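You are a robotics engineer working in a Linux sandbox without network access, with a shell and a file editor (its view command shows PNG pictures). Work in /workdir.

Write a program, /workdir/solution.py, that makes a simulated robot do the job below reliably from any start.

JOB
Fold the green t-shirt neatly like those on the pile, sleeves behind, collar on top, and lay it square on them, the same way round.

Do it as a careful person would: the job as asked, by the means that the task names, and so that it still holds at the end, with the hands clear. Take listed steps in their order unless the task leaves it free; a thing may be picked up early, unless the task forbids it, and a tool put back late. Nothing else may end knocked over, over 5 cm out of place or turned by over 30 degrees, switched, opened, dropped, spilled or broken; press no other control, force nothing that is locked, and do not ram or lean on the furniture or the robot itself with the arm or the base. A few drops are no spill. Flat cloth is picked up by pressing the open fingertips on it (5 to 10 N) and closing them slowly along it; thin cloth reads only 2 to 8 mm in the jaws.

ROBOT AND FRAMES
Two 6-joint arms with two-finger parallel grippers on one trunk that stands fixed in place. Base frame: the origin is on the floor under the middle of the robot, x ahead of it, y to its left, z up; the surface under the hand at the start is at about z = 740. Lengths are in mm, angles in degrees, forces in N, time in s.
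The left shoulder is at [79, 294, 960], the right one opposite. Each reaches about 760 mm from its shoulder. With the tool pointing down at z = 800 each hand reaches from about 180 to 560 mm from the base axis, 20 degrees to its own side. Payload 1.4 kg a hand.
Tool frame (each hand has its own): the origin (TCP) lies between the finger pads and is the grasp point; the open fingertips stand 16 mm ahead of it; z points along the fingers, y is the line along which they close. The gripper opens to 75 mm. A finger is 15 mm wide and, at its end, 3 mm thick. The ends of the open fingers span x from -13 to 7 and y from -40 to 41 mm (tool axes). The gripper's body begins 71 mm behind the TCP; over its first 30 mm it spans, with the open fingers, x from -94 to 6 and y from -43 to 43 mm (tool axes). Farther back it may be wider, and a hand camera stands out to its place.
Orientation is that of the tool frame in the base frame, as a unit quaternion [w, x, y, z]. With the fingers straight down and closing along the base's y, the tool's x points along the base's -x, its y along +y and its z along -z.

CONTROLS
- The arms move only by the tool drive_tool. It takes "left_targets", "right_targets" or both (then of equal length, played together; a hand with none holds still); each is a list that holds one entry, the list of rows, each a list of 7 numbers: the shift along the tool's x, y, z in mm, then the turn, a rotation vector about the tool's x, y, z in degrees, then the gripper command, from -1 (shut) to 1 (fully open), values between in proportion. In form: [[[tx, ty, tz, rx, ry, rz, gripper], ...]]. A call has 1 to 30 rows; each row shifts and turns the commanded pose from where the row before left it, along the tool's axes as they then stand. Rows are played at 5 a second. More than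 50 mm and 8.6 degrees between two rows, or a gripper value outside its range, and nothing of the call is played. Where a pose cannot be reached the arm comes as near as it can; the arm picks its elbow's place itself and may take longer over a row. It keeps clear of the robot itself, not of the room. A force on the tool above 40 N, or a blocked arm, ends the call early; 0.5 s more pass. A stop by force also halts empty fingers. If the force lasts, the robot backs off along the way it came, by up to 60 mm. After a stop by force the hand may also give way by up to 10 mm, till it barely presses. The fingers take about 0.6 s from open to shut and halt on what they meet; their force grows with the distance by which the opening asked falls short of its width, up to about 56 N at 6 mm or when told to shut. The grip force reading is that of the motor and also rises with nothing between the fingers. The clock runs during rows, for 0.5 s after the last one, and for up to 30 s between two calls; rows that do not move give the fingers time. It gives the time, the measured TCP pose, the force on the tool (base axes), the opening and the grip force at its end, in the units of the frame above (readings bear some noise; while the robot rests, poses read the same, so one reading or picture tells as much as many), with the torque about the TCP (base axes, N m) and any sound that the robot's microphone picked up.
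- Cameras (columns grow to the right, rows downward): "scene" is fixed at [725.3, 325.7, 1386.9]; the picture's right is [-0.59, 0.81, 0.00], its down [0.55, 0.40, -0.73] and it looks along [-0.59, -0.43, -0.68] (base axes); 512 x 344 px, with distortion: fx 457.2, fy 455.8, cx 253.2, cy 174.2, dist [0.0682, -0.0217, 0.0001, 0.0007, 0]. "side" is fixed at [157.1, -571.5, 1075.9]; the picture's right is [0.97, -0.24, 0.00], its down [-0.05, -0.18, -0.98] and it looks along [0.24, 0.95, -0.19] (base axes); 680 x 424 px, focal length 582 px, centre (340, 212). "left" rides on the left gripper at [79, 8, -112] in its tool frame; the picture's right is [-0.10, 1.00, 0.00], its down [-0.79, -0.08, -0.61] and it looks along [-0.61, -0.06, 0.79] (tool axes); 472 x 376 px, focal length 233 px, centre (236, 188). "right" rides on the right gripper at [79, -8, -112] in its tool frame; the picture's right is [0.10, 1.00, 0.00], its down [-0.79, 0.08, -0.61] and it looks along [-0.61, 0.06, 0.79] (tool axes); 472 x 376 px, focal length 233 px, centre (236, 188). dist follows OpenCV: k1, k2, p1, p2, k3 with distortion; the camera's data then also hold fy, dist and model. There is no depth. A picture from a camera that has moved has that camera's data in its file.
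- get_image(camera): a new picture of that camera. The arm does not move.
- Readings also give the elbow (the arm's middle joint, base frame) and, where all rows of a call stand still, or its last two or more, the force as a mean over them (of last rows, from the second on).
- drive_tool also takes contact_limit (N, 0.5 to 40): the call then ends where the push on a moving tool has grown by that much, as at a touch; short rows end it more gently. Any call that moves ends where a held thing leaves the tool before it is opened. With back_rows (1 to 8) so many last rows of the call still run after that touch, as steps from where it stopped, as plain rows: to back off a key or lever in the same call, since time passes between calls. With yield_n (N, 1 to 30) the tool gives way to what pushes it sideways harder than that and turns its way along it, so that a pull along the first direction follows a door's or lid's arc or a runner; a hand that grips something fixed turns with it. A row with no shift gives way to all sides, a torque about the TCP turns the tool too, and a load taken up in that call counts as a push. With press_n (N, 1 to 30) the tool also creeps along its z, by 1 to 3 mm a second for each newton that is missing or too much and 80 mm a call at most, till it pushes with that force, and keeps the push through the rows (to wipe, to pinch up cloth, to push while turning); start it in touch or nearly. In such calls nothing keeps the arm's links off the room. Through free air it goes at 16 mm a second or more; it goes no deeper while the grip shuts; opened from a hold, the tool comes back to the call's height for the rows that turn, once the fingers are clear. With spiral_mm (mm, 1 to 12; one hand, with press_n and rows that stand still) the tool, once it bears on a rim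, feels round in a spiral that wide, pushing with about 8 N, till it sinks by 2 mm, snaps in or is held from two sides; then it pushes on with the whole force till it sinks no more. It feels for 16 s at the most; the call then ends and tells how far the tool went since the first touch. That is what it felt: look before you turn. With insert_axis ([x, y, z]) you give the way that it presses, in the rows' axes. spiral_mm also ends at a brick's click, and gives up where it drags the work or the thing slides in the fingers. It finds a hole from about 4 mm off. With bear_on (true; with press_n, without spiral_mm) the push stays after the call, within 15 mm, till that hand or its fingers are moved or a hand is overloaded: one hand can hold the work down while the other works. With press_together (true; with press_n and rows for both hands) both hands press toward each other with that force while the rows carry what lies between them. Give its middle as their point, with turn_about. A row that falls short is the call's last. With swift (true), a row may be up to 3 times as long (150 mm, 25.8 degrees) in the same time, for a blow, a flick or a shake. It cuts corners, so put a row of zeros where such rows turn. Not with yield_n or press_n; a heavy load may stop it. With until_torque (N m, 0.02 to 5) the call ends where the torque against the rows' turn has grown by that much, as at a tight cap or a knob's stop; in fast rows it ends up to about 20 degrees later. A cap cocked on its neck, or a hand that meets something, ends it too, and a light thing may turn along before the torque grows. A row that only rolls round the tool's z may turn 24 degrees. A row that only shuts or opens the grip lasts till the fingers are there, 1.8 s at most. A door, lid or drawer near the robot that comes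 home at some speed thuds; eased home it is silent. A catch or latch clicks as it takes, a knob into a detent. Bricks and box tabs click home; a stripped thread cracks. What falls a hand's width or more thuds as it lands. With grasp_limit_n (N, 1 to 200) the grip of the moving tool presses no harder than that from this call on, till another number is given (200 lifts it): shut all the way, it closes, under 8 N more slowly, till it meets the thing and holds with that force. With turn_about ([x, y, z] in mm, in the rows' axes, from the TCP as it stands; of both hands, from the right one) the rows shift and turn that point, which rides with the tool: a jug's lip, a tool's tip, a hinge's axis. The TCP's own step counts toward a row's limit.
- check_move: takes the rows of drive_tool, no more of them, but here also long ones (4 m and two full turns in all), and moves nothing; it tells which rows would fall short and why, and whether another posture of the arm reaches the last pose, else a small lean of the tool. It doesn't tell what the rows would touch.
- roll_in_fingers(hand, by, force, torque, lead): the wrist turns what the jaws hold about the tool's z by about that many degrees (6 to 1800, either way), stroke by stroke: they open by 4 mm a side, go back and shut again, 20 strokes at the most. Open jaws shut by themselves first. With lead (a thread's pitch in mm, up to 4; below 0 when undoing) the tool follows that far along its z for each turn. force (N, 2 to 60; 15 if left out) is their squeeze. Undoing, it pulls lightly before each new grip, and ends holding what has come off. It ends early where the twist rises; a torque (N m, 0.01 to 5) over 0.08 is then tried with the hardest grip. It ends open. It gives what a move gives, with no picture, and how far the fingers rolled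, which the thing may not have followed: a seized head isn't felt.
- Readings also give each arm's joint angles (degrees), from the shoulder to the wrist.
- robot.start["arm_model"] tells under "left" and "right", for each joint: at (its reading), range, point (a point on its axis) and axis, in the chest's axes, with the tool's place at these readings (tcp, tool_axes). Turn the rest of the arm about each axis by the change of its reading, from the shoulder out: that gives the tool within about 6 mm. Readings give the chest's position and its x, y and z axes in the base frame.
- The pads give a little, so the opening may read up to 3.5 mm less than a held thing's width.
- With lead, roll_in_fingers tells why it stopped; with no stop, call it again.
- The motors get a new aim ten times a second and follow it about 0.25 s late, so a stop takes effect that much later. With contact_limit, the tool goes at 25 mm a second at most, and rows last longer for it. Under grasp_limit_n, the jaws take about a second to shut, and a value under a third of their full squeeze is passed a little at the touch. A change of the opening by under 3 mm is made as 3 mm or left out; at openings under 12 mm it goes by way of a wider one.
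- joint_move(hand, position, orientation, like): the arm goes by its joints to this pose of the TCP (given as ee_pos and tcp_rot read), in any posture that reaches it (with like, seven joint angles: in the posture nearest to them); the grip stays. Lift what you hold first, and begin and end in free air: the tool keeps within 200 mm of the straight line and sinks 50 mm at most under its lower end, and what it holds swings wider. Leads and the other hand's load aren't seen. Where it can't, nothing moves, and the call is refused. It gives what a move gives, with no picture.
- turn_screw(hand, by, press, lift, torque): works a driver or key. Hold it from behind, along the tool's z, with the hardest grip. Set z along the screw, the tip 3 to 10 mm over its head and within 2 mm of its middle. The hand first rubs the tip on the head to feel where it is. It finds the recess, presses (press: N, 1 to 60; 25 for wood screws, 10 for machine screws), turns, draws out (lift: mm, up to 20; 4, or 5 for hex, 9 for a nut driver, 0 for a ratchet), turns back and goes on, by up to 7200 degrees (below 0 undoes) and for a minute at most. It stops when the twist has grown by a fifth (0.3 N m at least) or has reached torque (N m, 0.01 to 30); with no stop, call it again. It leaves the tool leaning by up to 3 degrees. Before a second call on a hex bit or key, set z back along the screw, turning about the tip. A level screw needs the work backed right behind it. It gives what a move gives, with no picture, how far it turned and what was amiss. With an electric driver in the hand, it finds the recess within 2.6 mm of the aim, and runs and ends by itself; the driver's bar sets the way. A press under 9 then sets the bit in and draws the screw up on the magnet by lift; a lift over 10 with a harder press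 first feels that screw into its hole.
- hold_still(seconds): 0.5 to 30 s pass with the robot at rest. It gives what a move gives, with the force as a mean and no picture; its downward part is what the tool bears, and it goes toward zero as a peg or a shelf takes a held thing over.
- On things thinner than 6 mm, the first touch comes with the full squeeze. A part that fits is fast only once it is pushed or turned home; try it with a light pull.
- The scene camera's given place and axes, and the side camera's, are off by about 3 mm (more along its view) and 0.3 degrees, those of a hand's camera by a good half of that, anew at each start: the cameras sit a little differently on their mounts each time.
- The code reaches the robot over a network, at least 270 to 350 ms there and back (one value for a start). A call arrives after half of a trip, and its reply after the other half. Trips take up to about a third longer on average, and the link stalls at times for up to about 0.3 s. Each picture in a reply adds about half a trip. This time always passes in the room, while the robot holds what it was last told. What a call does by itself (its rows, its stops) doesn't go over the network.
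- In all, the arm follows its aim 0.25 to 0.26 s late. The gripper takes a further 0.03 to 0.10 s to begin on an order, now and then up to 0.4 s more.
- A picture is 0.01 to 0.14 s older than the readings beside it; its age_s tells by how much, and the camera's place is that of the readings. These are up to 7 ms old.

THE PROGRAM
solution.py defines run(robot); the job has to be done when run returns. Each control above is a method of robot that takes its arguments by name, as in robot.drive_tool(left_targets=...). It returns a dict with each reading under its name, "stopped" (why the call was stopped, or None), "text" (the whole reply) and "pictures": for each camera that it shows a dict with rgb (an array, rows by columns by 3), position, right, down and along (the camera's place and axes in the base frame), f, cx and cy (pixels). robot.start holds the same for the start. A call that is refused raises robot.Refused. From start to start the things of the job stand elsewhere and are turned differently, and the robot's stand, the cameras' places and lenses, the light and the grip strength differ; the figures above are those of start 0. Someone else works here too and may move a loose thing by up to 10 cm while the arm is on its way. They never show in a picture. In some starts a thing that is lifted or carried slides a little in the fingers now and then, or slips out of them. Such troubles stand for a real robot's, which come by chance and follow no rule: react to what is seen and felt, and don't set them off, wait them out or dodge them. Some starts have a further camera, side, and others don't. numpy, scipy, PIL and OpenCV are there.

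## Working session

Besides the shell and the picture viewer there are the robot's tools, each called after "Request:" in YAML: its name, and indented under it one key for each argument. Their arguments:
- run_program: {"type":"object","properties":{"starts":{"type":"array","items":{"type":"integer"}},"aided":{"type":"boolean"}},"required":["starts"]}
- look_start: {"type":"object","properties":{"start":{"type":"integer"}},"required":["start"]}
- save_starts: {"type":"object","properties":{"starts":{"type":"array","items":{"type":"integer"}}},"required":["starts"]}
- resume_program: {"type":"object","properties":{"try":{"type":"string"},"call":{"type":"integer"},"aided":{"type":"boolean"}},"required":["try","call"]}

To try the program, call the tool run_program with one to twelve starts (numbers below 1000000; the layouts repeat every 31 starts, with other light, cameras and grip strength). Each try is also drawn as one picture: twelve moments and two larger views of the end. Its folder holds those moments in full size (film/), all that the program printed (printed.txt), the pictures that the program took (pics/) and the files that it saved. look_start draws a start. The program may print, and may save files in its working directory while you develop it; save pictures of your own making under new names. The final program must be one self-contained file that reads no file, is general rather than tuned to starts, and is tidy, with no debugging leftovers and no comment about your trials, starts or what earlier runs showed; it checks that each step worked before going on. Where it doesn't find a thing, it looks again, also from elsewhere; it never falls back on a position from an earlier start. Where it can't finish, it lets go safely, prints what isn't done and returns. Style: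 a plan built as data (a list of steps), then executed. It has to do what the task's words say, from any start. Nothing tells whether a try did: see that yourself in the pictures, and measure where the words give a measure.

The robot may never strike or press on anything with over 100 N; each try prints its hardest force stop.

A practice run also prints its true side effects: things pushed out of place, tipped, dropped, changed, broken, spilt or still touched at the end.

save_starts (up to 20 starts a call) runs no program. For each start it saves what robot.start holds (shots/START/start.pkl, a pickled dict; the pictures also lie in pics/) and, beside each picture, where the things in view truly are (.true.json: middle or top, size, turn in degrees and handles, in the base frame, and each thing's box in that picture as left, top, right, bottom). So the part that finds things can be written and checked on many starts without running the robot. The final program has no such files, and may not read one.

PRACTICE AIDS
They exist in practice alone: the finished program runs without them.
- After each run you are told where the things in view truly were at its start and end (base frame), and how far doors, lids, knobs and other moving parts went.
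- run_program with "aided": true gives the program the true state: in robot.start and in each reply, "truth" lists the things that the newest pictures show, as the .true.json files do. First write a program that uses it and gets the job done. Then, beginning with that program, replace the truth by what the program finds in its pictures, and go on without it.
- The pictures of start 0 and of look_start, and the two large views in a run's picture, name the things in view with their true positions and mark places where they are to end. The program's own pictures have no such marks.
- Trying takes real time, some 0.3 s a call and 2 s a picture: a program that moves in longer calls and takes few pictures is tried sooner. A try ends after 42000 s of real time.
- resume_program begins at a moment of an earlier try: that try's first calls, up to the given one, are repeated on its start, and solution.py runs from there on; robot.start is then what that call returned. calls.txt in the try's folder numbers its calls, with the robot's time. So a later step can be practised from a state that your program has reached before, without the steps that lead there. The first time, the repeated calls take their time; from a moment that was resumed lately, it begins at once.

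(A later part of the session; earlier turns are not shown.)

```bash
cd /workdir; cat src/e_cloth.py src/g_routes.py src/i_plan.py
```

```text
# ---------------------------------------------------------------- finding the shirts

# A flat t-shirt, from the middle of its lettering: to the side seams, the hem and the collar's peaks.
SEAM, HEM, PEAK = 240., 412., 266.


class Frame:
    """A place and a heading on the table; its own coordinates run ahead and to the left."""

    def __init__(self, origin, deg):
        self.origin, self.heading = np.array(origin, float), float(deg)

    def at(self, ahead, left=0.):
        return self.origin + spin(self.heading) @ [ahead, left]

    def local(self, points):
        return (points - self.origin) @ spin(self.heading)

    def box(self, length, width):
        return np.array([self.at(a * length / 2, b * width / 2) for a, b in ((1, 1), (1, -1), (-1, -1), (-1, 1))])


def outside_box(points, frame, length, width):
    """How far points lie outside an oblong; below zero they lie within it."""
    over = np.abs(frame.local(points)) - [length / 2, width / 2]
    return np.linalg.norm(excess(over), axis=-1) + np.minimum(over.max(-1), 0)


class Blob:
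    """A patch of cloth in a top view."""

    def __init__(self, mask):
        self.mask = mask
        self.points = TopView.place(np.argwhere(mask)[:, ::-1])
        self.area = len(self.points) * TopView.CELL ** 2
        self.middle = self.points.mean(0)
        rim = max(cv2.findContours(np.uint8(mask), cv2.RETR_EXTERNAL, cv2.CHAIN_APPROX_NONE)[0], key=len)
        self.rim = TopView.place(rim[:, 0])
        self.field = (ndi.distance_transform_edt(~mask) - ndi.distance_transform_edt(mask) + mask - .5) * TopView.CELL

    def outside(self, points):
        """How far points lie outside the cloth; below zero they lie on it."""
        cells = TopView.cell(points)
        return ndi.map_coordinates(self.field, [cells[..., 1], cells[..., 0]], order=1, mode="nearest")

    def extreme(self, deg, near=None, within=1e9):
        """The rim's farthest point toward a heading, if asked only among those near a place."""
        rim = self.rim if near is None else self.rim[np.linalg.norm(self.rim - near, axis=1) < within]
        if len(rim) == 0:
            raise Again("the cloth is not where it was expected")
        far = rim @ compass(deg)
        return rim[far > far.max() - 1.5].mean(0)

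    def long_axis(self):
        return heading(np.linalg.eigh(np.cov(self.points.T))[1][:, 1])


def patches(mask):
    """The patches of a mask that are large enough to be a shirt, the largest first."""
    label, count = ndi.label(mask)
    sizes = np.bincount(label.ravel(), minlength=count + 1)[1:] * TopView.CELL ** 2
    return [Blob(label == i + 1) for i in np.argsort(-sizes) if sizes[i] > 15000]


def footprint(corners):
    return cv2.fillPoly(np.zeros(TopView.SHAPE, np.uint8), [np.int32(np.round(TopView.cell(corners)))], 1) > 0


class Heap:
    """A dropped shirt: it tapers to a tip, and at its broad end a shoulder and a corner of the hem show."""

    def __init__(self, blob):
        def breadth(deg):
            ahead = blob.points @ compass(deg)
            return np.sum(ahead > ahead.max() - 110)

        pointed = min((blob.long_axis(), blob.long_axis() + 180), key=breadth)
        self.rim, self.tip = blob.rim, blob.extreme(pointed)
        self.axis = heading(blob.middle - self.tip)
        self.shoulder_out, self.hem_out = self.axis - 52, self.axis + 70
        self.shoulder = blob.extreme(self.shoulder_out, blob.middle + 190 * compass(self.axis - 25), 110)
        self.hem = blob.extreme(self.hem_out, blob.middle + 145 * compass(self.axis + 58), 45)


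def read_lettering(view, sign, z):
    """The line of white letters under the yellow sign on a shirt's chest, as a frame that heads for the collar;
    None if the picture does not show all of it."""
    near = sign + np.stack(np.mgrid[-140:140, -140:140], -1)
    uv = view.project(np.float32(np.dstack([near, np.full(near.shape[:2], z)])))
    seen = cv2.remap(np.uint8(view.unblocked()), uv, None, cv2.INTER_NEAREST) > 0
    blue = cv2.remap(np.float32(view.rgb[..., 2]), uv, None, cv2.INTER_LINEAR, borderMode=cv2.BORDER_REPLICATE) + 4
    ink = near[seen & (blue > 1.45 * cv2.morphologyEx(blue, cv2.MORPH_OPEN, disc(15)))]
    if len(ink) < 600:
        return None
    line = max((Frame(sign - below * compass(deg), deg) for deg in range(0, 360, 6) for below in (44, 54, 64)),
               key=lambda frame: np.sum(outside_box(ink[::5], frame, 24, 190) < 0))
    for _ in range(3):
        letters = ink[outside_box(ink, line, 36, 210) < 0]
        if len(letters) < 600:
            return None
        upward = heading(np.linalg.eigh(np.cov(letters.T))[1][:, 0])
        ends = np.percentile(line.local(letters), [1, 99], axis=0)
        line = Frame(line.at(*ends.mean(0)), line.heading + wrap(upward - line.heading, 180))
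    whole = seen[outside_box(near, line, 30, 190) < 0].all() and 140 < np.ptp(ends[:, 1]) < 195
    return line if whole else None


class Shirt(Frame):
    """A shirt that lies face up, whole or folded, measured from the middle of its lettering."""

    def __init__(self, blob, readings):
        upward = np.median([compass(line.heading) for line in readings], axis=0)
        super().__init__(np.median([line.origin for line in readings], axis=0), heading(upward))
        self.blob = blob

    def room(self, ahead, left, deg):
        """How far the cloth goes on from a point of the shirt, toward a heading against the collar's."""
        steps = np.arange(600.)
        beyond = self.blob.outside(self.at(ahead, left) + steps[:, None] * compass(self.heading + deg)) > 0
        return float(steps[beyond.argmax()])


class Oblong(Frame):
    """A folded shirt, or a pile of them: its middle, the heading of its collar, and its measures."""

    def __init__(self, blob, collar):
        super().__init__(blob.middle, collar)
        for band in (30, 10, 5):
            rim = self.local(blob.rim)
            back, front = rim[:, 0].min(), rim[:, 0].max()
            flank = rim[(rim[:, 0] > back + 45) & (rim[:, 0] < front - 65)]
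            self.sides = [self.line(flank[flank[:, 1] * sign > 0], band) for sign in (1, -1)]
            slope, offset = np.mean(self.sides, axis=0)
            rear = rim[(np.abs(rim[:, 1] - offset) < 90) & (rim[:, 0] < 0)]
            back = np.median(rear[:, 0]) if len(rear) else back
            self.origin, self.heading = self.at((back + front) / 2, offset), self.heading + np.degrees(np.arctan(slope))
        self.rim = rim = self.local(blob.rim)
        self.peaks = np.array([self.foremost(*sorted((30 * sign, 120 * sign))) for sign in (1, -1)])
        self.length = float(self.peaks[:, 0].mean() + (front - back) / 2)
        self.back, self.width = float(back - front) / 2, float(self.sides[0][1] - self.sides[1][1])
        self.neck = float(self.peaks[:, 1].mean())
        self.dip = float(self.peaks[:, 0].mean() - self.foremost(self.neck - 12, self.neck + 12)[0])
        self.fill = blob.area / (self.length * self.width)

    @staticmethod
    def line(points, band):
        if len(points) < 20:
            raise Again("the folded shirt has no straight sides")
        fit = np.polyfit(*points.T, 1)
        for _ in range(4):
            fit = np.polyfit(*points.T, 1, w=1 / np.hypot(1, (np.polyval(fit, points[:, 0]) - points[:, 1]) / band))
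        return fit

    def foremost(self, right, left):
        rim = self.rim[(self.rim[:, 1] > right) & (self.rim[:, 1] < left)]
        if len(rim) == 0:
            raise Again("the folded shirt shows no collar")
        return rim[rim[:, 0] > rim[:, 0].max() - 1.5].mean(0)

    def placed(self, spot):
        """The same thing, expected at another spot."""
        other = copy.copy(self)
        other.origin, other.heading = spot.origin, spot.heading
        return other

    def outline(self, margin=0.):
        return self.box(self.length + 2 * margin, self.width + 2 * margin)

    def still_in(self, cloth):
        """Whether it lies where it lay, though other cloth may now touch it."""
        around = footprint(self.outline(30)) & ~footprint(self.outline(10))
        return cloth[footprint(self.outline(-10))].mean() > .96 and cloth[around].mean() < .3


def find_pile(cloth, last=None):
    """The neatest oblong in a mask, or the one nearest to where it last was; cloth that touches it is cut away."""
    found = []
    for core in patches(cv2.morphologyEx(np.uint8(cloth), cv2.MORPH_OPEN, disc(35)) > 0):
        (col, row), (a, b), deg = cv2.minAreaRect(np.float32(TopView.cell(core.rim)))
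        frame = Frame(TopView.place((col, row)), -90 - deg + (90 if b > a else 0))
        if core.area > .85 * a * b * TopView.CELL ** 2:
            box = frame.box(max(a, b) * TopView.CELL + 50, min(a, b) * TopView.CELL + 14)
            blob = patches(cloth & footprint(box))[0]
            found.append(max((Oblong(blob, wrap(frame.heading + flip)) for flip in (0, 180)),
                             key=lambda o: -abs(wrap(o.heading - last.heading)) if last else o.dip - abs(o.heading) / 9))
    found = [o for o in found if not last or np.linalg.norm(o.origin - last.origin) < 220]
    if not found:
        raise Again("the pile is not in sight")
    return max(found, key=lambda o: -np.linalg.norm(o.origin - last.origin) if last else o.fill)


# ---------------------------------------------------------------- planning where things go

PINCH_REACH = 635.          # as far from its shoulder as a hand pinches well
CREASE = -86.               # the cross fold runs this far from the lettering
SIDE = 141.                 # the side folds run this far from the shirt's middle
SHOULDER = 188.             # there, this far above the lettering, the hem lies under the shoulder
TRAIL = 350.                # a dragged heap swings round a point this far behind the fingers
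GYRATION = 126.             # the radius at which a sliding pile bears on the table
PUSH_CURVE = .26            # degrees a millimetre that a pushed pile follows the hand's turn
PUSH_Z = TABLE_Z + 4        # the fingertips push the lowest shirt of the pile
# Ways to hold the open fingers upright against the pile's left edge: hand, yaw against the pile's heading, lean.
PUSHERS = [("right", 90, -22), ("right", 90, -10), ("left", -90, 46), ("right", -90, 46)]


def plan_drag(heap, pile, near_edge):
    """By what to drag the heap's tip so that its shoulder comes within the right hand's reach, and where that ends."""
    points = np.vstack([heap.tip, heap.shoulder, heap.hem, heap.rim[::12]]) - heap.tip

    def dragged(shift):
        axis = heap.axis
        for _ in range(8):
            axis -= np.degrees(compass(axis + 90) @ shift / 8 / TRAIL)
        return heap.tip + shift + points @ spin(axis - heap.axis).T

    def cost(shift):
        tip, shoulder_at, hem, *rim = dragged(shift)
        return (np.linalg.norm(shift) / 8 + excess(reach("right", shoulder_at) - PINCH_REACH + 35)
                + 2 * excess(max(NEAREST_X + 5, near_edge + 15) - hem[0])
                + 3 * excess(max(NEAREST_X + 15, near_edge + 30) - tip[0])
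                + 5 * excess(25 - outside_box(np.array(rim), pile, pile.length, pile.width).min()))

    best = min((far * compass(heap.axis + off) for far in range(0, 281, 10) for off in range(130, 196, 5)), key=cost)
    return best, dragged(best)[1]


def plan_aside(held, heap, grasp):
    """Where the right hand takes the heap's shoulder, so that the left hand has room for its grasp."""
    def room(place):
        R = steer("right", held[1], [place], [yaw_of(held[1])])[0]
        return min(clearance("right", place - TIP * R[:, 2], R, skeleton("left", *tips_at(grasp[0], TABLE_Z + dz, grasp[1])[:2]))
                   for dz in (0, 105, 160))

    places = [np.r_[held[0][:2] + far * compass(heap.axis - 160), 935] for far in range(95, 350, 25)]
    return next((place for place in places if room(place) > ARMS_APART + 15), places[-1])


def plan_push(pile, home):
    """The poses of a pile pushed toward home. It goes square to its left edge and turns with the hand.
    Returns them with a measure of what is then left to wish for."""
    t = np.linspace(0, 1, 13)
    change, bulge = (a.reshape(-1, 1) for a in np.meshgrid(np.arange(-50, 51, 2.), np.arange(-12, 31, 2.)))
    turned = pile.heading + change * t + 4 * bulge * t * (1 - t)
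    steps = np.moveaxis(compass((turned[:, 1:] + turned[:, :-1]) / 2 - 90), 0, -1) / (len(t) - 1)
    way, wanted = steps.sum(1), home.origin - pile.origin
    length = excess(way @ wanted / (way ** 2).sum(1))
    miss = np.linalg.norm(wanted - way * length[:, None], axis=1)
    bend = np.abs(np.diff(turned)).max(1) * (len(t) - 1)
    cost = np.hypot(miss, 1.6 * (turned[:, -1] - home.heading)) + .05 * bend + 10 * excess(bend - PUSH_CURVE * length)
    k = int(cost.argmin())
    places = pile.origin + np.vstack([[0, 0], np.cumsum(steps[k], 0)]) * length[k]
    return [Frame(p, deg) for p, deg in zip(places, turned[k])], float(cost[k])


def plan_fingers(way, width):
    """The hand that can push the pile farthest along its way, with the place and axes of its fingers at each pose.
    To turn the pile, they bear on its edge off the middle."""
    curve = np.gradient(np.radians([spot.heading for spot in way])) / np.linalg.norm(way[1].origin - way[0].origin)
    options = []
    for nearer in (0, 20, 40, 70):
        for hand, yaw, lean in PUSHERS:
            stations = []
            for spot, ahead in zip(way, np.clip(-GYRATION ** 2 * curve - nearer, -110, 110)):
                R = tool(spot.heading + yaw, lean)
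                if min(slack(hand, *tips_at(spot.at(ahead, width / 2 + out), z, R)[:2])
                       for out, z in ((10, PUSH_Z), (42, PUSH_Z), (42, PUSH_Z + 47))) < 2:
                    break
                stations.append((spot.at(ahead, width / 2 + 10), R))
            options.append((len(stations) * (1 - nearer / 80), hand, stations))
    return max(options, key=lambda option: option[0])[1:]


def halved_at(spot, near_edge):
    """Where the middle of the cross fold is to lie, beside a pile at this spot."""
    sleeve = Frame(spot.at(0, 195), min(spot.heading - 6, -21))
    x = max(near_edge + 35, NEAREST_X + 10)
    return Frame(sleeve.at((x - sleeve.at(0, SEAM - SIDE)[0]) / compass(sleeve.heading)[0], SEAM), sleeve.heading)


def awkwardness(spot, pile, near_edge):
    """How badly a spot suits the pile: both hands have to reach over it, and over the shirt beside it."""
    corner = spot.at(-165, -120)
    return (2 * excess(reach("left", corner) - PINCH_REACH) + 3 * excess(NEAREST_X + 15 - corner[0])
            + 2 * excess(reach("right", halved_at(spot, near_edge).at(SHOULDER - CREASE, -SIDE)) - PINCH_REACH + 15)
            + abs(spot.heading + 10) + excess(near_edge - 10 - spot.box(pile.length, pile.width)[:, 0].min()))


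def plan_staging(home, near_edge):
    """A spot that suits the pile, from which it can be pushed back home."""
    spots = [Frame((x, y), deg) for x in range(400, 521, 10) for y in range(-250, -99, 10) for deg in range(-18, 0, 4)]
    costs = np.array([awkwardness(spot, home, near_edge) for spot in spots])
    best = min(np.argsort(costs)[:200], key=lambda k: costs[k] + plan_push(spots[k], home)[1] / 2)
    return spots[best]


# ---------------------------------------------------------------- the plan

# Each step: what it is for, how it is done, and how it is checked.
PLAN = [
    ("calibrate arms and cameras on the table's edges", Job.calibrate, Job.see_shirt),
    ("make room beside the heap", Job.make_room, None),
    ("bring the heap within reach", Job.draw_heap_near, None),
    ("spread the shirt out", Job.spread, Job.see_body),
    ("pull it straight", Job.straighten, Job.see_body),
    ("fold the hem behind", Job.fold_across, Job.see_half),
    ("bring the pile within reach", Job.fetch_pile, None),
    ("fold the sides and sleeves behind, onto the pile", Job.fold_sides, Job.see_stack),
]
# These are done even when the plan breaks off.
CLOSING = [
    ("put the pile back in its place", Job.return_pile, Job.see_home),
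    ("take the hands away", Job.let_go, None),
]


def attempt(job, action):
    """Runs an action; if it asks for a new look, it gets one from more places, twice at most."""
    for retry in range(3):
        try:
            return action(job)
        except Again:
            if retry == 2:
                raise
            job.let_go()
            job.views, job.thorough = None, True


def execute(job, steps):
    """Returns True if every step was done and passed its check."""
    for k, (purpose, *actions) in enumerate(steps):
        try:
            for action in filter(None, actions):
                job.thorough = False
                attempt(job, action)
        except (Trouble, job.hands.robot.Refused) as trouble:
            print("Not done: %s (%s)." % ("; ".join(step[0] for step in steps[k:]), trouble))
            job.let_go()
            job.views = None
            return False
    return True


def run(robot):
    job = Job(robot)
    if execute(job, PLAN) & execute(job, CLOSING):
        print("The shirt is folded and lies on the pile.")
```

```bash
cd /workdir; cat src/a_kin.py src/dev.py; cat tools/build.sh; ls runs/036_start541 | head -80
```

```text
import copy

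import cv2
import numpy as np
from scipy import ndimage as ndi
from scipy.spatial import cKDTree
from scipy.spatial.transform import Rotation as Rot

# ---------------------------------------------------------------- the robot's geometry

HANDS = ("left", "right")
SIGN = {"left": 1.0, "right": -1.0}
OTHER = {"left": "right", "right": "left"}
LOW = np.array([-148., -88., 2., -88., 2., -118.])
HIGH = np.array([173., 118., 175., 88., 178., 118.])
WRIST_TO_TCP = np.array([44., 0., 166.3])
TIP = 16.                        # the fingertips stand this far ahead of the TCP
TABLE_Z = 740.
STAND = (170., 800., 430.)       # the robot's own stand: front, underside, half width
UP = np.array([0., 0., 1.])


class Trouble(Exception):
    """A step has gone wrong; the text says how."""


class Again(Trouble):
    """Nothing is spoilt, but the step has to start over from a new look."""


def unit(v):
    v = np.asarray(v, float)
    return v / max(np.linalg.norm(v), 1e-9)


def excess(value):
    return np.clip(value, 0, None)


def heading(v):
    return float(np.degrees(np.arctan2(v[1], v[0])))


def compass(deg):
    return np.array([np.cos(np.radians(deg)), np.sin(np.radians(deg))])


def spin(deg):
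    c, s = compass(deg)
    return np.array([[c, -s], [s, c]])


def wrap(deg, period=360.):
    return (deg + period / 2) % period - period / 2


def quat(q):
    return Rot.from_quat([q[1], q[2], q[3], q[0]]).as_matrix()


def turn(axis, deg):
    x, y, z = unit(axis)
    K = np.array([[0, -z, y], [z, 0, -x], [-y, x, 0]])
    a = np.radians(deg)
    return np.eye(3) + np.sin(a) * K + (1 - np.cos(a)) * K @ K


def rotvec(R):
    return Rot.from_matrix(R).as_rotvec(degrees=True)


def tool(yaw=0., lean=0., toward=None):
    """Fingers down, turned by yaw about the vertical, then with the tips leant toward a heading."""
    c, s = compass(yaw if toward is None else toward)
    return turn([s, -c, 0], lean) @ turn(UP, yaw) @ np.diag([-1., 1., -1.])


def shoulder(hand):
    return np.array([60., 300. * SIGN[hand], 960.])


def fk(hand, q):
    s = SIGN[hand]
    a2, a3, a4 = np.radians(np.cumsum(q[1:4]))
    r = 20 + 264 * np.sin(a2) + 245 * np.sin(a3) - 60 * np.cos(a3) + 74 * np.sin(a4)
    h = 264 * np.cos(a2) + 245 * np.cos(a3) + 60 * np.sin(a3) + 74 * np.cos(a4)
    Z = turn(UP, -s * q[0])
    R = Z @ turn([0, 1, 0], np.degrees(a4)) @ turn([1, 0, 0], -s * (q[4] - 90)) @ turn(UP, -s * q[5])
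    return shoulder(hand) + Z @ [r, 0, h] + R @ WRIST_TO_TCP, R


def ik(hand, p, R):
    """The joint angles for a TCP pose (or many sets of axes), and the mm of stretch that the arm has to spare."""
    s = SIGN[hand]
    w = np.asarray(p, float) - R @ WRIST_TO_TCP - shoulder(hand)
    az = np.arctan2(w[..., 1], w[..., 0])
    c, n = np.cos(az)[..., None], np.sin(az)[..., None]
    rad, lat, up = c * R[..., 0, :] + n * R[..., 1, :], c * R[..., 1, :] - n * R[..., 0, :], R[..., 2, :]
    a4 = (np.arctan2(rad[..., 2], up[..., 2]) + np.pi / 2) % (2 * np.pi) - np.pi / 2
    x0 = np.cos(a4)[..., None] * rad - np.sin(a4)[..., None] * up
    q5 = np.pi / 2 + s * np.arcsin(np.clip(lat[..., 2], -1, 1))
    q6 = -s * np.arctan2(-x0[..., 1], x0[..., 0])
    r, h = np.hypot(w[..., 0], w[..., 1]) - 20 - 74 * np.sin(a4), w[..., 2] - 74 * np.cos(a4)
    d, l1, l2 = np.hypot(r, h), 264., np.hypot(245., 60.)
    e = np.arccos(np.clip((d * d - l1 * l1 - l2 * l2) / (2 * l1 * l2), -1, 1))
    q2 = np.arctan2(r, h) - np.arctan2(l2 * np.sin(e), l1 + l2 * np.cos(e))
    q3 = e + np.arctan2(60., 245.)
    return np.degrees(np.stack([-s * az, q2, q3, a4 - q2 - q3, q5, q6], -1)), l1 + l2 - d


def sag(hand, q):
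    """What gravity adds to the joint readings: the shoulder gives, and the wrist's play is taken up."""
    a2, a3, a4 = np.radians(np.cumsum(q[1:4]))
    out = (264 * np.sin(a2) * 2.7 + (245 * np.sin(a3) - 60 * np.cos(a3)) * 2.1) / 1000
    side = -np.sin(np.radians(q[4] - 90)) * np.cos(a4)
    return np.array([0, .42 * out, 0, .25 * np.tanh(6 * np.sin(a4)), -.33 * np.tanh(5 * side), 0])


def skeleton(hand, p, R):
    """Points along the arm, from the shoulder to the TCP, for a pose or for many sets of axes."""
    q = ik(hand, p, R)[0]
    a2, a3, a4 = np.moveaxis(np.radians(np.cumsum(q[..., 1:4], -1)), -1, 0)
    out = 20 + np.cumsum([0 * a2, 264 * np.sin(a2), -60 * np.cos(a3), 245 * np.sin(a3), 74 * np.sin(a4)], 0)
    up = np.cumsum([0 * a2, 264 * np.cos(a2), 60 * np.sin(a3), 245 * np.cos(a3), 74 * np.cos(a4)], 0)
    c, s = compass(-SIGN[hand] * q[..., 0])
    joints = np.array([*shoulder(hand) + np.stack([c * out, s * out, up], -1), p + R @ [-44, 0, -80], p + 0 * R[..., 0]])
    return np.moveaxis(np.concatenate(np.linspace(joints[:-1], joints[1:], 6)), 0, -2)


def clearance(hand, p, R, other):
    """How near the arm comes to the other arm's skeleton."""
    return cKDTree(other).query(skeleton(hand, p, R))[0].min(-1)


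def reach(hand, xy):
    return float(np.linalg.norm(np.asarray(xy, float)[:2] - shoulder(hand)[:2]))


# ---- development tracer
import os, re, time, glob, pickle, signal, traceback
class Watchdog(BaseException): pass
def _bark(*a): raise Watchdog()
DRY = os.getcwd().startswith('/tmp/dry'); _T0 = time.time(); WALL = 14000; LAST = 99; FIRST = None; SNAP = True
START = int((re.findall(r'start(\d+)', os.getcwd()) or [-1])[-1])
np.set_printoptions(precision=1, suppress=True, linewidth=200)
_log = open('log.txt', 'a'); _calls = [0]; _n = [0]; STEP = ['']; NOTE = []; TRUTH = {}
def log(*a): print(*a, file=_log, flush=True)
def note(*a): log('#', *a); NOTE.append(' '.join(map(str, a)))
def rnd(x): return np.round(np.asarray(x, float)).astype(int).tolist()
class Counting:
    def __init__(s, r): s._r = r; s.start = r.start; s.Refused = r.Refused
    def __getattr__(s, k):
        f = getattr(s._r, k)
        def g(**kw):
            if time.time() - _T0 > WALL: raise Watchdog()
            _calls[0] += 1; r = f(**kw); s.clock = r.get('clock', getattr(s, 'clock', 0))
            if k == 'get_image':
                for t in r.get('truth') or []:
                    key = t['name'] + ('' if 'own_corners' in t else str(round(t['centre'][2] / 20)))
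                    if TRUTH.get(key) != {a: b for a, b in t.items() if a != 'box'}: TRUTH[key] = {a: b for a, b in t.items() if a != 'box'}; open('truth.txt', 'a').write(repr((_calls[0], STEP[0], key, TRUTH[key])) + '\n')
            return r
        return g
_play = Arms.play
def _traced(self, paths, **kw):
    n = max(map(len, paths.values())); g = lambda h, i: (paths[h][min(i, len(paths[h]) - 1)] if h in paths else self.sent[h])[:2]
    c = min(float(clearance('left', *g('left', i), skeleton('right', *g('right', i)))) for i in range(n)); sl = min(float(slack(h, *w[:2])) for h in paths for w in paths[h])
    low = min(w[0][2] for p in paths.values() for w in p); x = min(w[0][0] for p in paths.values() for w in p)
    self0 = {h: self.sent[h][0][2] for h in paths}
    t = time.time(); want = {h: p[-1] for h, p in paths.items()}; ok = _play(self, paths, **kw)
    odd = [l for l in self.reply['text'].split('\n') if l and not l.startswith(('left_', 'right_', 'chest', 'clock')) and 'joints allow' not in l and not l.startswith('stops so far')]
    log('c%d %.0fs r%.0f n%d' % (_calls[0], self.reply['clock'], time.time() - t, n), [o[:130] for o in odd] or '', 'NEAR %d' % c if c < 152 else '', 'SLACK %.0f' % sl if sl < -.5 else '', 'LOWX %d' % x if x < 228 and low < 900 else '', 'DIP %d' % low if kw.get('swift') and low < min(min(self0[h], want[h][0][2]) for h in paths) - 5 and low < 900 else '',
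        *['| %s %s l%d e%s F%s g%.1f' % (h[0], rnd(self.at(h)[0]), np.degrees(np.arccos(-self.at(h)[1][2, 2])), rnd(self.read(h)[0] - want[h][0]), rnd(self.force(h)), self.gap(h)) for h in paths] if low < 1000 or not kw.get('swift') else [])
    if odd and not DRY: NOTE.append('c%d %s' % (_calls[0], odd[0][:70]))
    return ok
Arms.play = _traced
_haul = Hands.haul
def _snapped(self, tracks, *a):
    try: _haul(self, tracks, *a)
    finally:
        if SNAP and not DRY and len(tracks) == 2 and (self.at('left')[0][2] > 1060 or STEP[0] == 'fold_sides' and self.at('left')[0][1] < -150):
            for cam in ('scene', 'side')[:1 + (STEP[0] == 'fold_sides')]:
                try: cv2.imwrite('snap%03d_%s_%s.png' % (_calls[0], STEP[0], cam), np.asarray(self.robot.get_image(camera=cam)['pictures'][cam]['rgb'])[..., 2::-1])
                except self.robot.Refused: pass
Hands.haul = _snapped
def paint(views, z=TABLE_Z + 3):
    T = TopView; rows, cols = np.indices(T.SHAPE, dtype=np.float32); grid = np.stack([T.X0 - T.CELL * rows, T.Y0 - T.CELL * cols, np.full_like(rows, z)], -1)
    colour = np.zeros(T.SHAPE + (3,), np.float32); total = np.zeros(T.SHAPE, np.float32)
    for v in views:
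        uv = v.project(grid); w, g, y = v.classes(); inner = cv2.distanceTransform(np.pad(np.uint8(v.unblocked()), 1), cv2.DIST_L2, 3)[1:-1, 1:-1]
        L = cv2.remap(np.dstack([w | g | y, np.minimum(inner / 10, 1)]).astype(np.float32), uv, None, cv2.INTER_LINEAR)
        ray = grid - np.float32(v.pose[0]); far = np.linalg.norm(ray, axis=-1); weight = L[..., 1] * (np.abs(ray[..., 2]) / far) ** 6 * (2.2 * v.f[0] / far) ** 2
        level = np.median(v.rgb[w], axis=0) if w.sum() > 500 else np.median(v.rgb, axis=(0, 1))
        rgb = cv2.remap(v.rgb, uv, None, cv2.INTER_CUBIC) * np.float32([190, 150, 105] / (level + 1))
        sharp = np.float32(weight ** 6 * (.02 + ndi.maximum_filter(L[..., 0], 9)) ** 3); colour += rgb * sharp[..., None]; total += sharp
    return np.ascontiguousarray(np.uint8(np.clip(colour / (total[..., None] + 1e-30), 0, 255))[..., ::-1])
_pictures = Job.pictures; _pending = []
def flush(job):
    for name, V in _pending:
        z = job.pile_z + 8 if name.endswith(('fold_sides', 'return_pile')) else TABLE_Z + 3
        cv2.imwrite(name + '.png', paint(V, z)); top = TopView(V, job.rig.table, z)
        np.savez_compressed(name, cloth=top.cloth, print=top.print, seen=top.seen, calls=[v.call for v in V])
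    _pending.clear()
def _kept(self, postures, hands=HANDS):
    V = _pictures(self, postures, hands)
    if len(V) < 18 and not DRY:
        _pending.append(('top%02d_%s' % (_n[0], STEP[0]), V)); _n[0] += 1
    return V
Job.pictures = _kept
_look = Arms.look
def _numbered(self, cam): v = _look(self, cam); v.call = _calls[0]; return v
Arms.look = _numbered
def inspect(job, tag):
    h, p = job.hands, job.pile
    for name, xy, yaw, z in (('L', p.at(-20, 265), p.heading - 90, 800), ('R', p.at(-20, -265), p.heading + 90, 800), ('T', p.at(-75, 0), p.heading, 1040)):
        for hand in ('left', 'right') if name == 'L' and xy[1] > -60 else ('right',):
            R = next((R for R in (tool(yaw, l) for l in (0, 10, -10, 20)) if min(slack(hand, *tips_at(xy, z + dz, R)[:2]) for dz in (0, 100)) > 0), None)
            if R is None: continue
            h.park(*HANDS); h.hover({hand: (xy, R)}, 1., max(z, 900)); h.move({hand: [tips_at(xy, z, R)]}); v = h.look(hand); h.move({hand: [tips_at(xy, max(z, 900), R)]})
            if not DRY: cv2.imwrite('insp_%s_%s.png' % (tag, name), v.rgb[..., ::-1])
            break
    h.park(*HANDS)
def brief(o): return '%s %.0f L%.0f W%.0f neck%.0f fill%.2f' % (rnd(o.origin), o.heading, o.length, o.width, o.neck, o.fill)
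def watch(cls, name, tell):
    f = getattr(cls, name)
    def g(self, *a, **k):
        r = f(self, *a, **k); tell(self, r, *a); return r
    g.__name__ = name; setattr(cls, name, g)
    for steps in (PLAN, CLOSING): steps[:] = [tuple(g if x is f else x for x in s) for s in steps]
watch(Job, 'see_pile', lambda j, r: log('pile', brief(r)))
watch(Shirt, '__init__', lambda b, r, blob, lines: log('shirt', rnd(b.origin), '%.1f' % b.heading, 'n%d' % len(lines), 'sides', [b.room(CREASE + 20, 0, d) for d in (-90, 90)], 'back', [b.room(0, l, 180) for l in (-SIDE, 0, SIDE)], 'front', [b.room(0, l, 0) for l in (-SIDE, -76, 0, 76, SIDE)]))
watch(Heap, '__init__', lambda h, r, blob: log('heap', rnd([h.tip, h.shoulder, h.hem]), round(h.axis), 'reach', round(reach('right', h.shoulder)), 'area', round(blob.area)))
watch(Hands, 'stretch', lambda h, r, *a: note('span', round(r)))
watch(Hands, 'pinch', lambda h, r, g, *a: log('pinched', [(k, rnd(v[0]), round(yaw_of(v[1])), rnd(h.tips(k)[:2] - v[0]), h.gap(k)) for k, v in g.items()]))
watch(Rig, 'fit', lambda g, r, *a: log('fit %.2f' % r, g.x))
_attempt = attempt
def attempt(job, action):
    def traced(j):
        try: return action(j)
        except Trouble as e: note(action.__name__, type(e).__name__, e); raise
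    if not action.__name__.startswith('see_'): STEP[0] = action.__name__; log('==', STEP[0])
    try: return _attempt(job, traced)
    finally: flush(job)
def pack(o): return (type(o).__name__, {k: pack(v) for k, v in o.__dict__.items()}) if isinstance(o, (Frame, Blob)) else o
def unpack(o):
    if isinstance(o, tuple) and o[0] in ('Frame', 'Oblong', 'Shirt', 'Blob'):
        r = object.__new__(globals()[o[0]]); r.__dict__.update({k: unpack(v) for k, v in o[1].items()}); return r
    return o
def save(job, k):
    h = job.hands
    pickle.dump(dict(k=k, call=_calls[0], clock=h.robot.clock, n=_n[0], rig=job.rig.__dict__, sent=h.sent, grip=h.grip, reply={k: v for k, v in h.reply.items() if k != 'pictures'},
                     job={k: pack(v) for k, v in job.__dict__.items() if k not in ('rig', 'hands', 'views')}), open('step%d.pkl' % k, 'wb'))
    pickle.dump(job.rig.__dict__, open('rig.pkl', 'wb')); log('CHECKPOINT', k, 'call', _calls[0], 'wall', int(time.time() - _T0))
def restore(robot):
    for f in sorted(glob.glob('/workdir/runs/*_start%d/step*.pkl' % START))[::-1]:
        s = pickle.load(open(f, 'rb'))
        if -.25 < robot.start['clock'] - s['clock'] < 2.5: break
    else: raise SystemExit('no checkpoint')
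    job = Job.__new__(Job); job.rig = Rig.__new__(Rig); job.rig.__dict__.update(s['rig']); robot.start = s['reply']; job.hands = Hands(robot, job.rig)
    job.hands.sent, job.hands.grip, job.views = s['sent'], s['grip'], None; job.__dict__.update({k: unpack(v) for k, v in s['job'].items()})
    _calls[0], _n[0] = s['call'], s['n']; robot.clock = s['clock']; log('resumed', f); return job, s['k']
def run(robot):
    try: signal.signal(signal.SIGPROF, _bark); signal.setitimer(signal.ITIMER_PROF, 500, 5)
    except Exception as e: log('no watchdog', e)
    try:
        robot = Counting(robot); job, first = restore(robot) if robot.start['clock'] > 1 else (Job(robot), 0)
        for k, step in list(enumerate(PLAN))[first:LAST]:
            ok = execute(job, [step])
            if step[1].__name__ == 'fold_sides' and job.half is None: inspect(job, 'a')
            if not ok: break
            save(job, k + 1)
            if step[1].__name__ == 'fold_sides': note('stack', brief(job.pile))
            if step[1].__name__ == 'fold_across': note('staging', rnd(job.staging.origin), job.staging.heading)
        if LAST > len(PLAN):
            execute(job, CLOSING)
            if job.home: inspect(job, 'b')
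        if job.home: note('home', rnd(job.pile.origin - job.home.origin), round(job.pile.heading - job.home.heading))
    except BaseException:
        log(traceback.format_exc()); print(traceback.format_exc()[-400:])
    finally:
        try: signal.setitimer(signal.ITIMER_PROF, 0)
        except Exception: pass
    log('wall', int(time.time() - _T0)); print('; '.join(NOTE)[-420:])
#!/bin/bash
# build.sh final | build.sh 'python lines for the dev build' [exp file]
cd /workdir
if [ "$1" = final ]; then cat src/[a-z]_*.py > solution.py; else (cat src/[a-z]_*.py src/dev.py; echo "$1"; [ -n "$2" ] && cat "$2") > solution.py; fi
python3 -m py_compile solution.py
calls.txt
film
film.png
insp_a_L.png
insp_a_R.png
log.txt
pics
printed.txt
rig.pkl
snap084_spread_scene.png
snap139_fold_across_scene.png
snap201_fold_sides_scene.png
snap202_fold_sides_side.png
snap204_fold_sides_scene.png
snap205_fold_sides_side.png
snap207_fold_sides_scene.png
snap208_fold_sides_side.png
solution.py
step1.pkl
step2.pkl
step3.pkl
step4.pkl
step5.pkl
step6.pkl
step7.pkl
step8.pkl
top00_calibrate.npz
top00_calibrate.png
top01_draw_heap_near.npz
top01_draw_heap_near.png
top02_spread.npz
top02_spread.png
top03_straighten.npz
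top03_straighten.png
top04_fold_across.npz
top04_fold_across.png
top05_fetch_pile.npz
top05_fetch_pile.png
top06_fold_sides.npz
top06_fold_sides.png
top07_return_pile.npz
top07_return_pile.png
top08_return_pile.npz
top08_return_pile.png
top09_return_pile.npz
top09_return_pile.png
top10_return_pile.npz
top10_return_pile.png
top11_return_pile.npz
top11_return_pile.png
truth.txt
```

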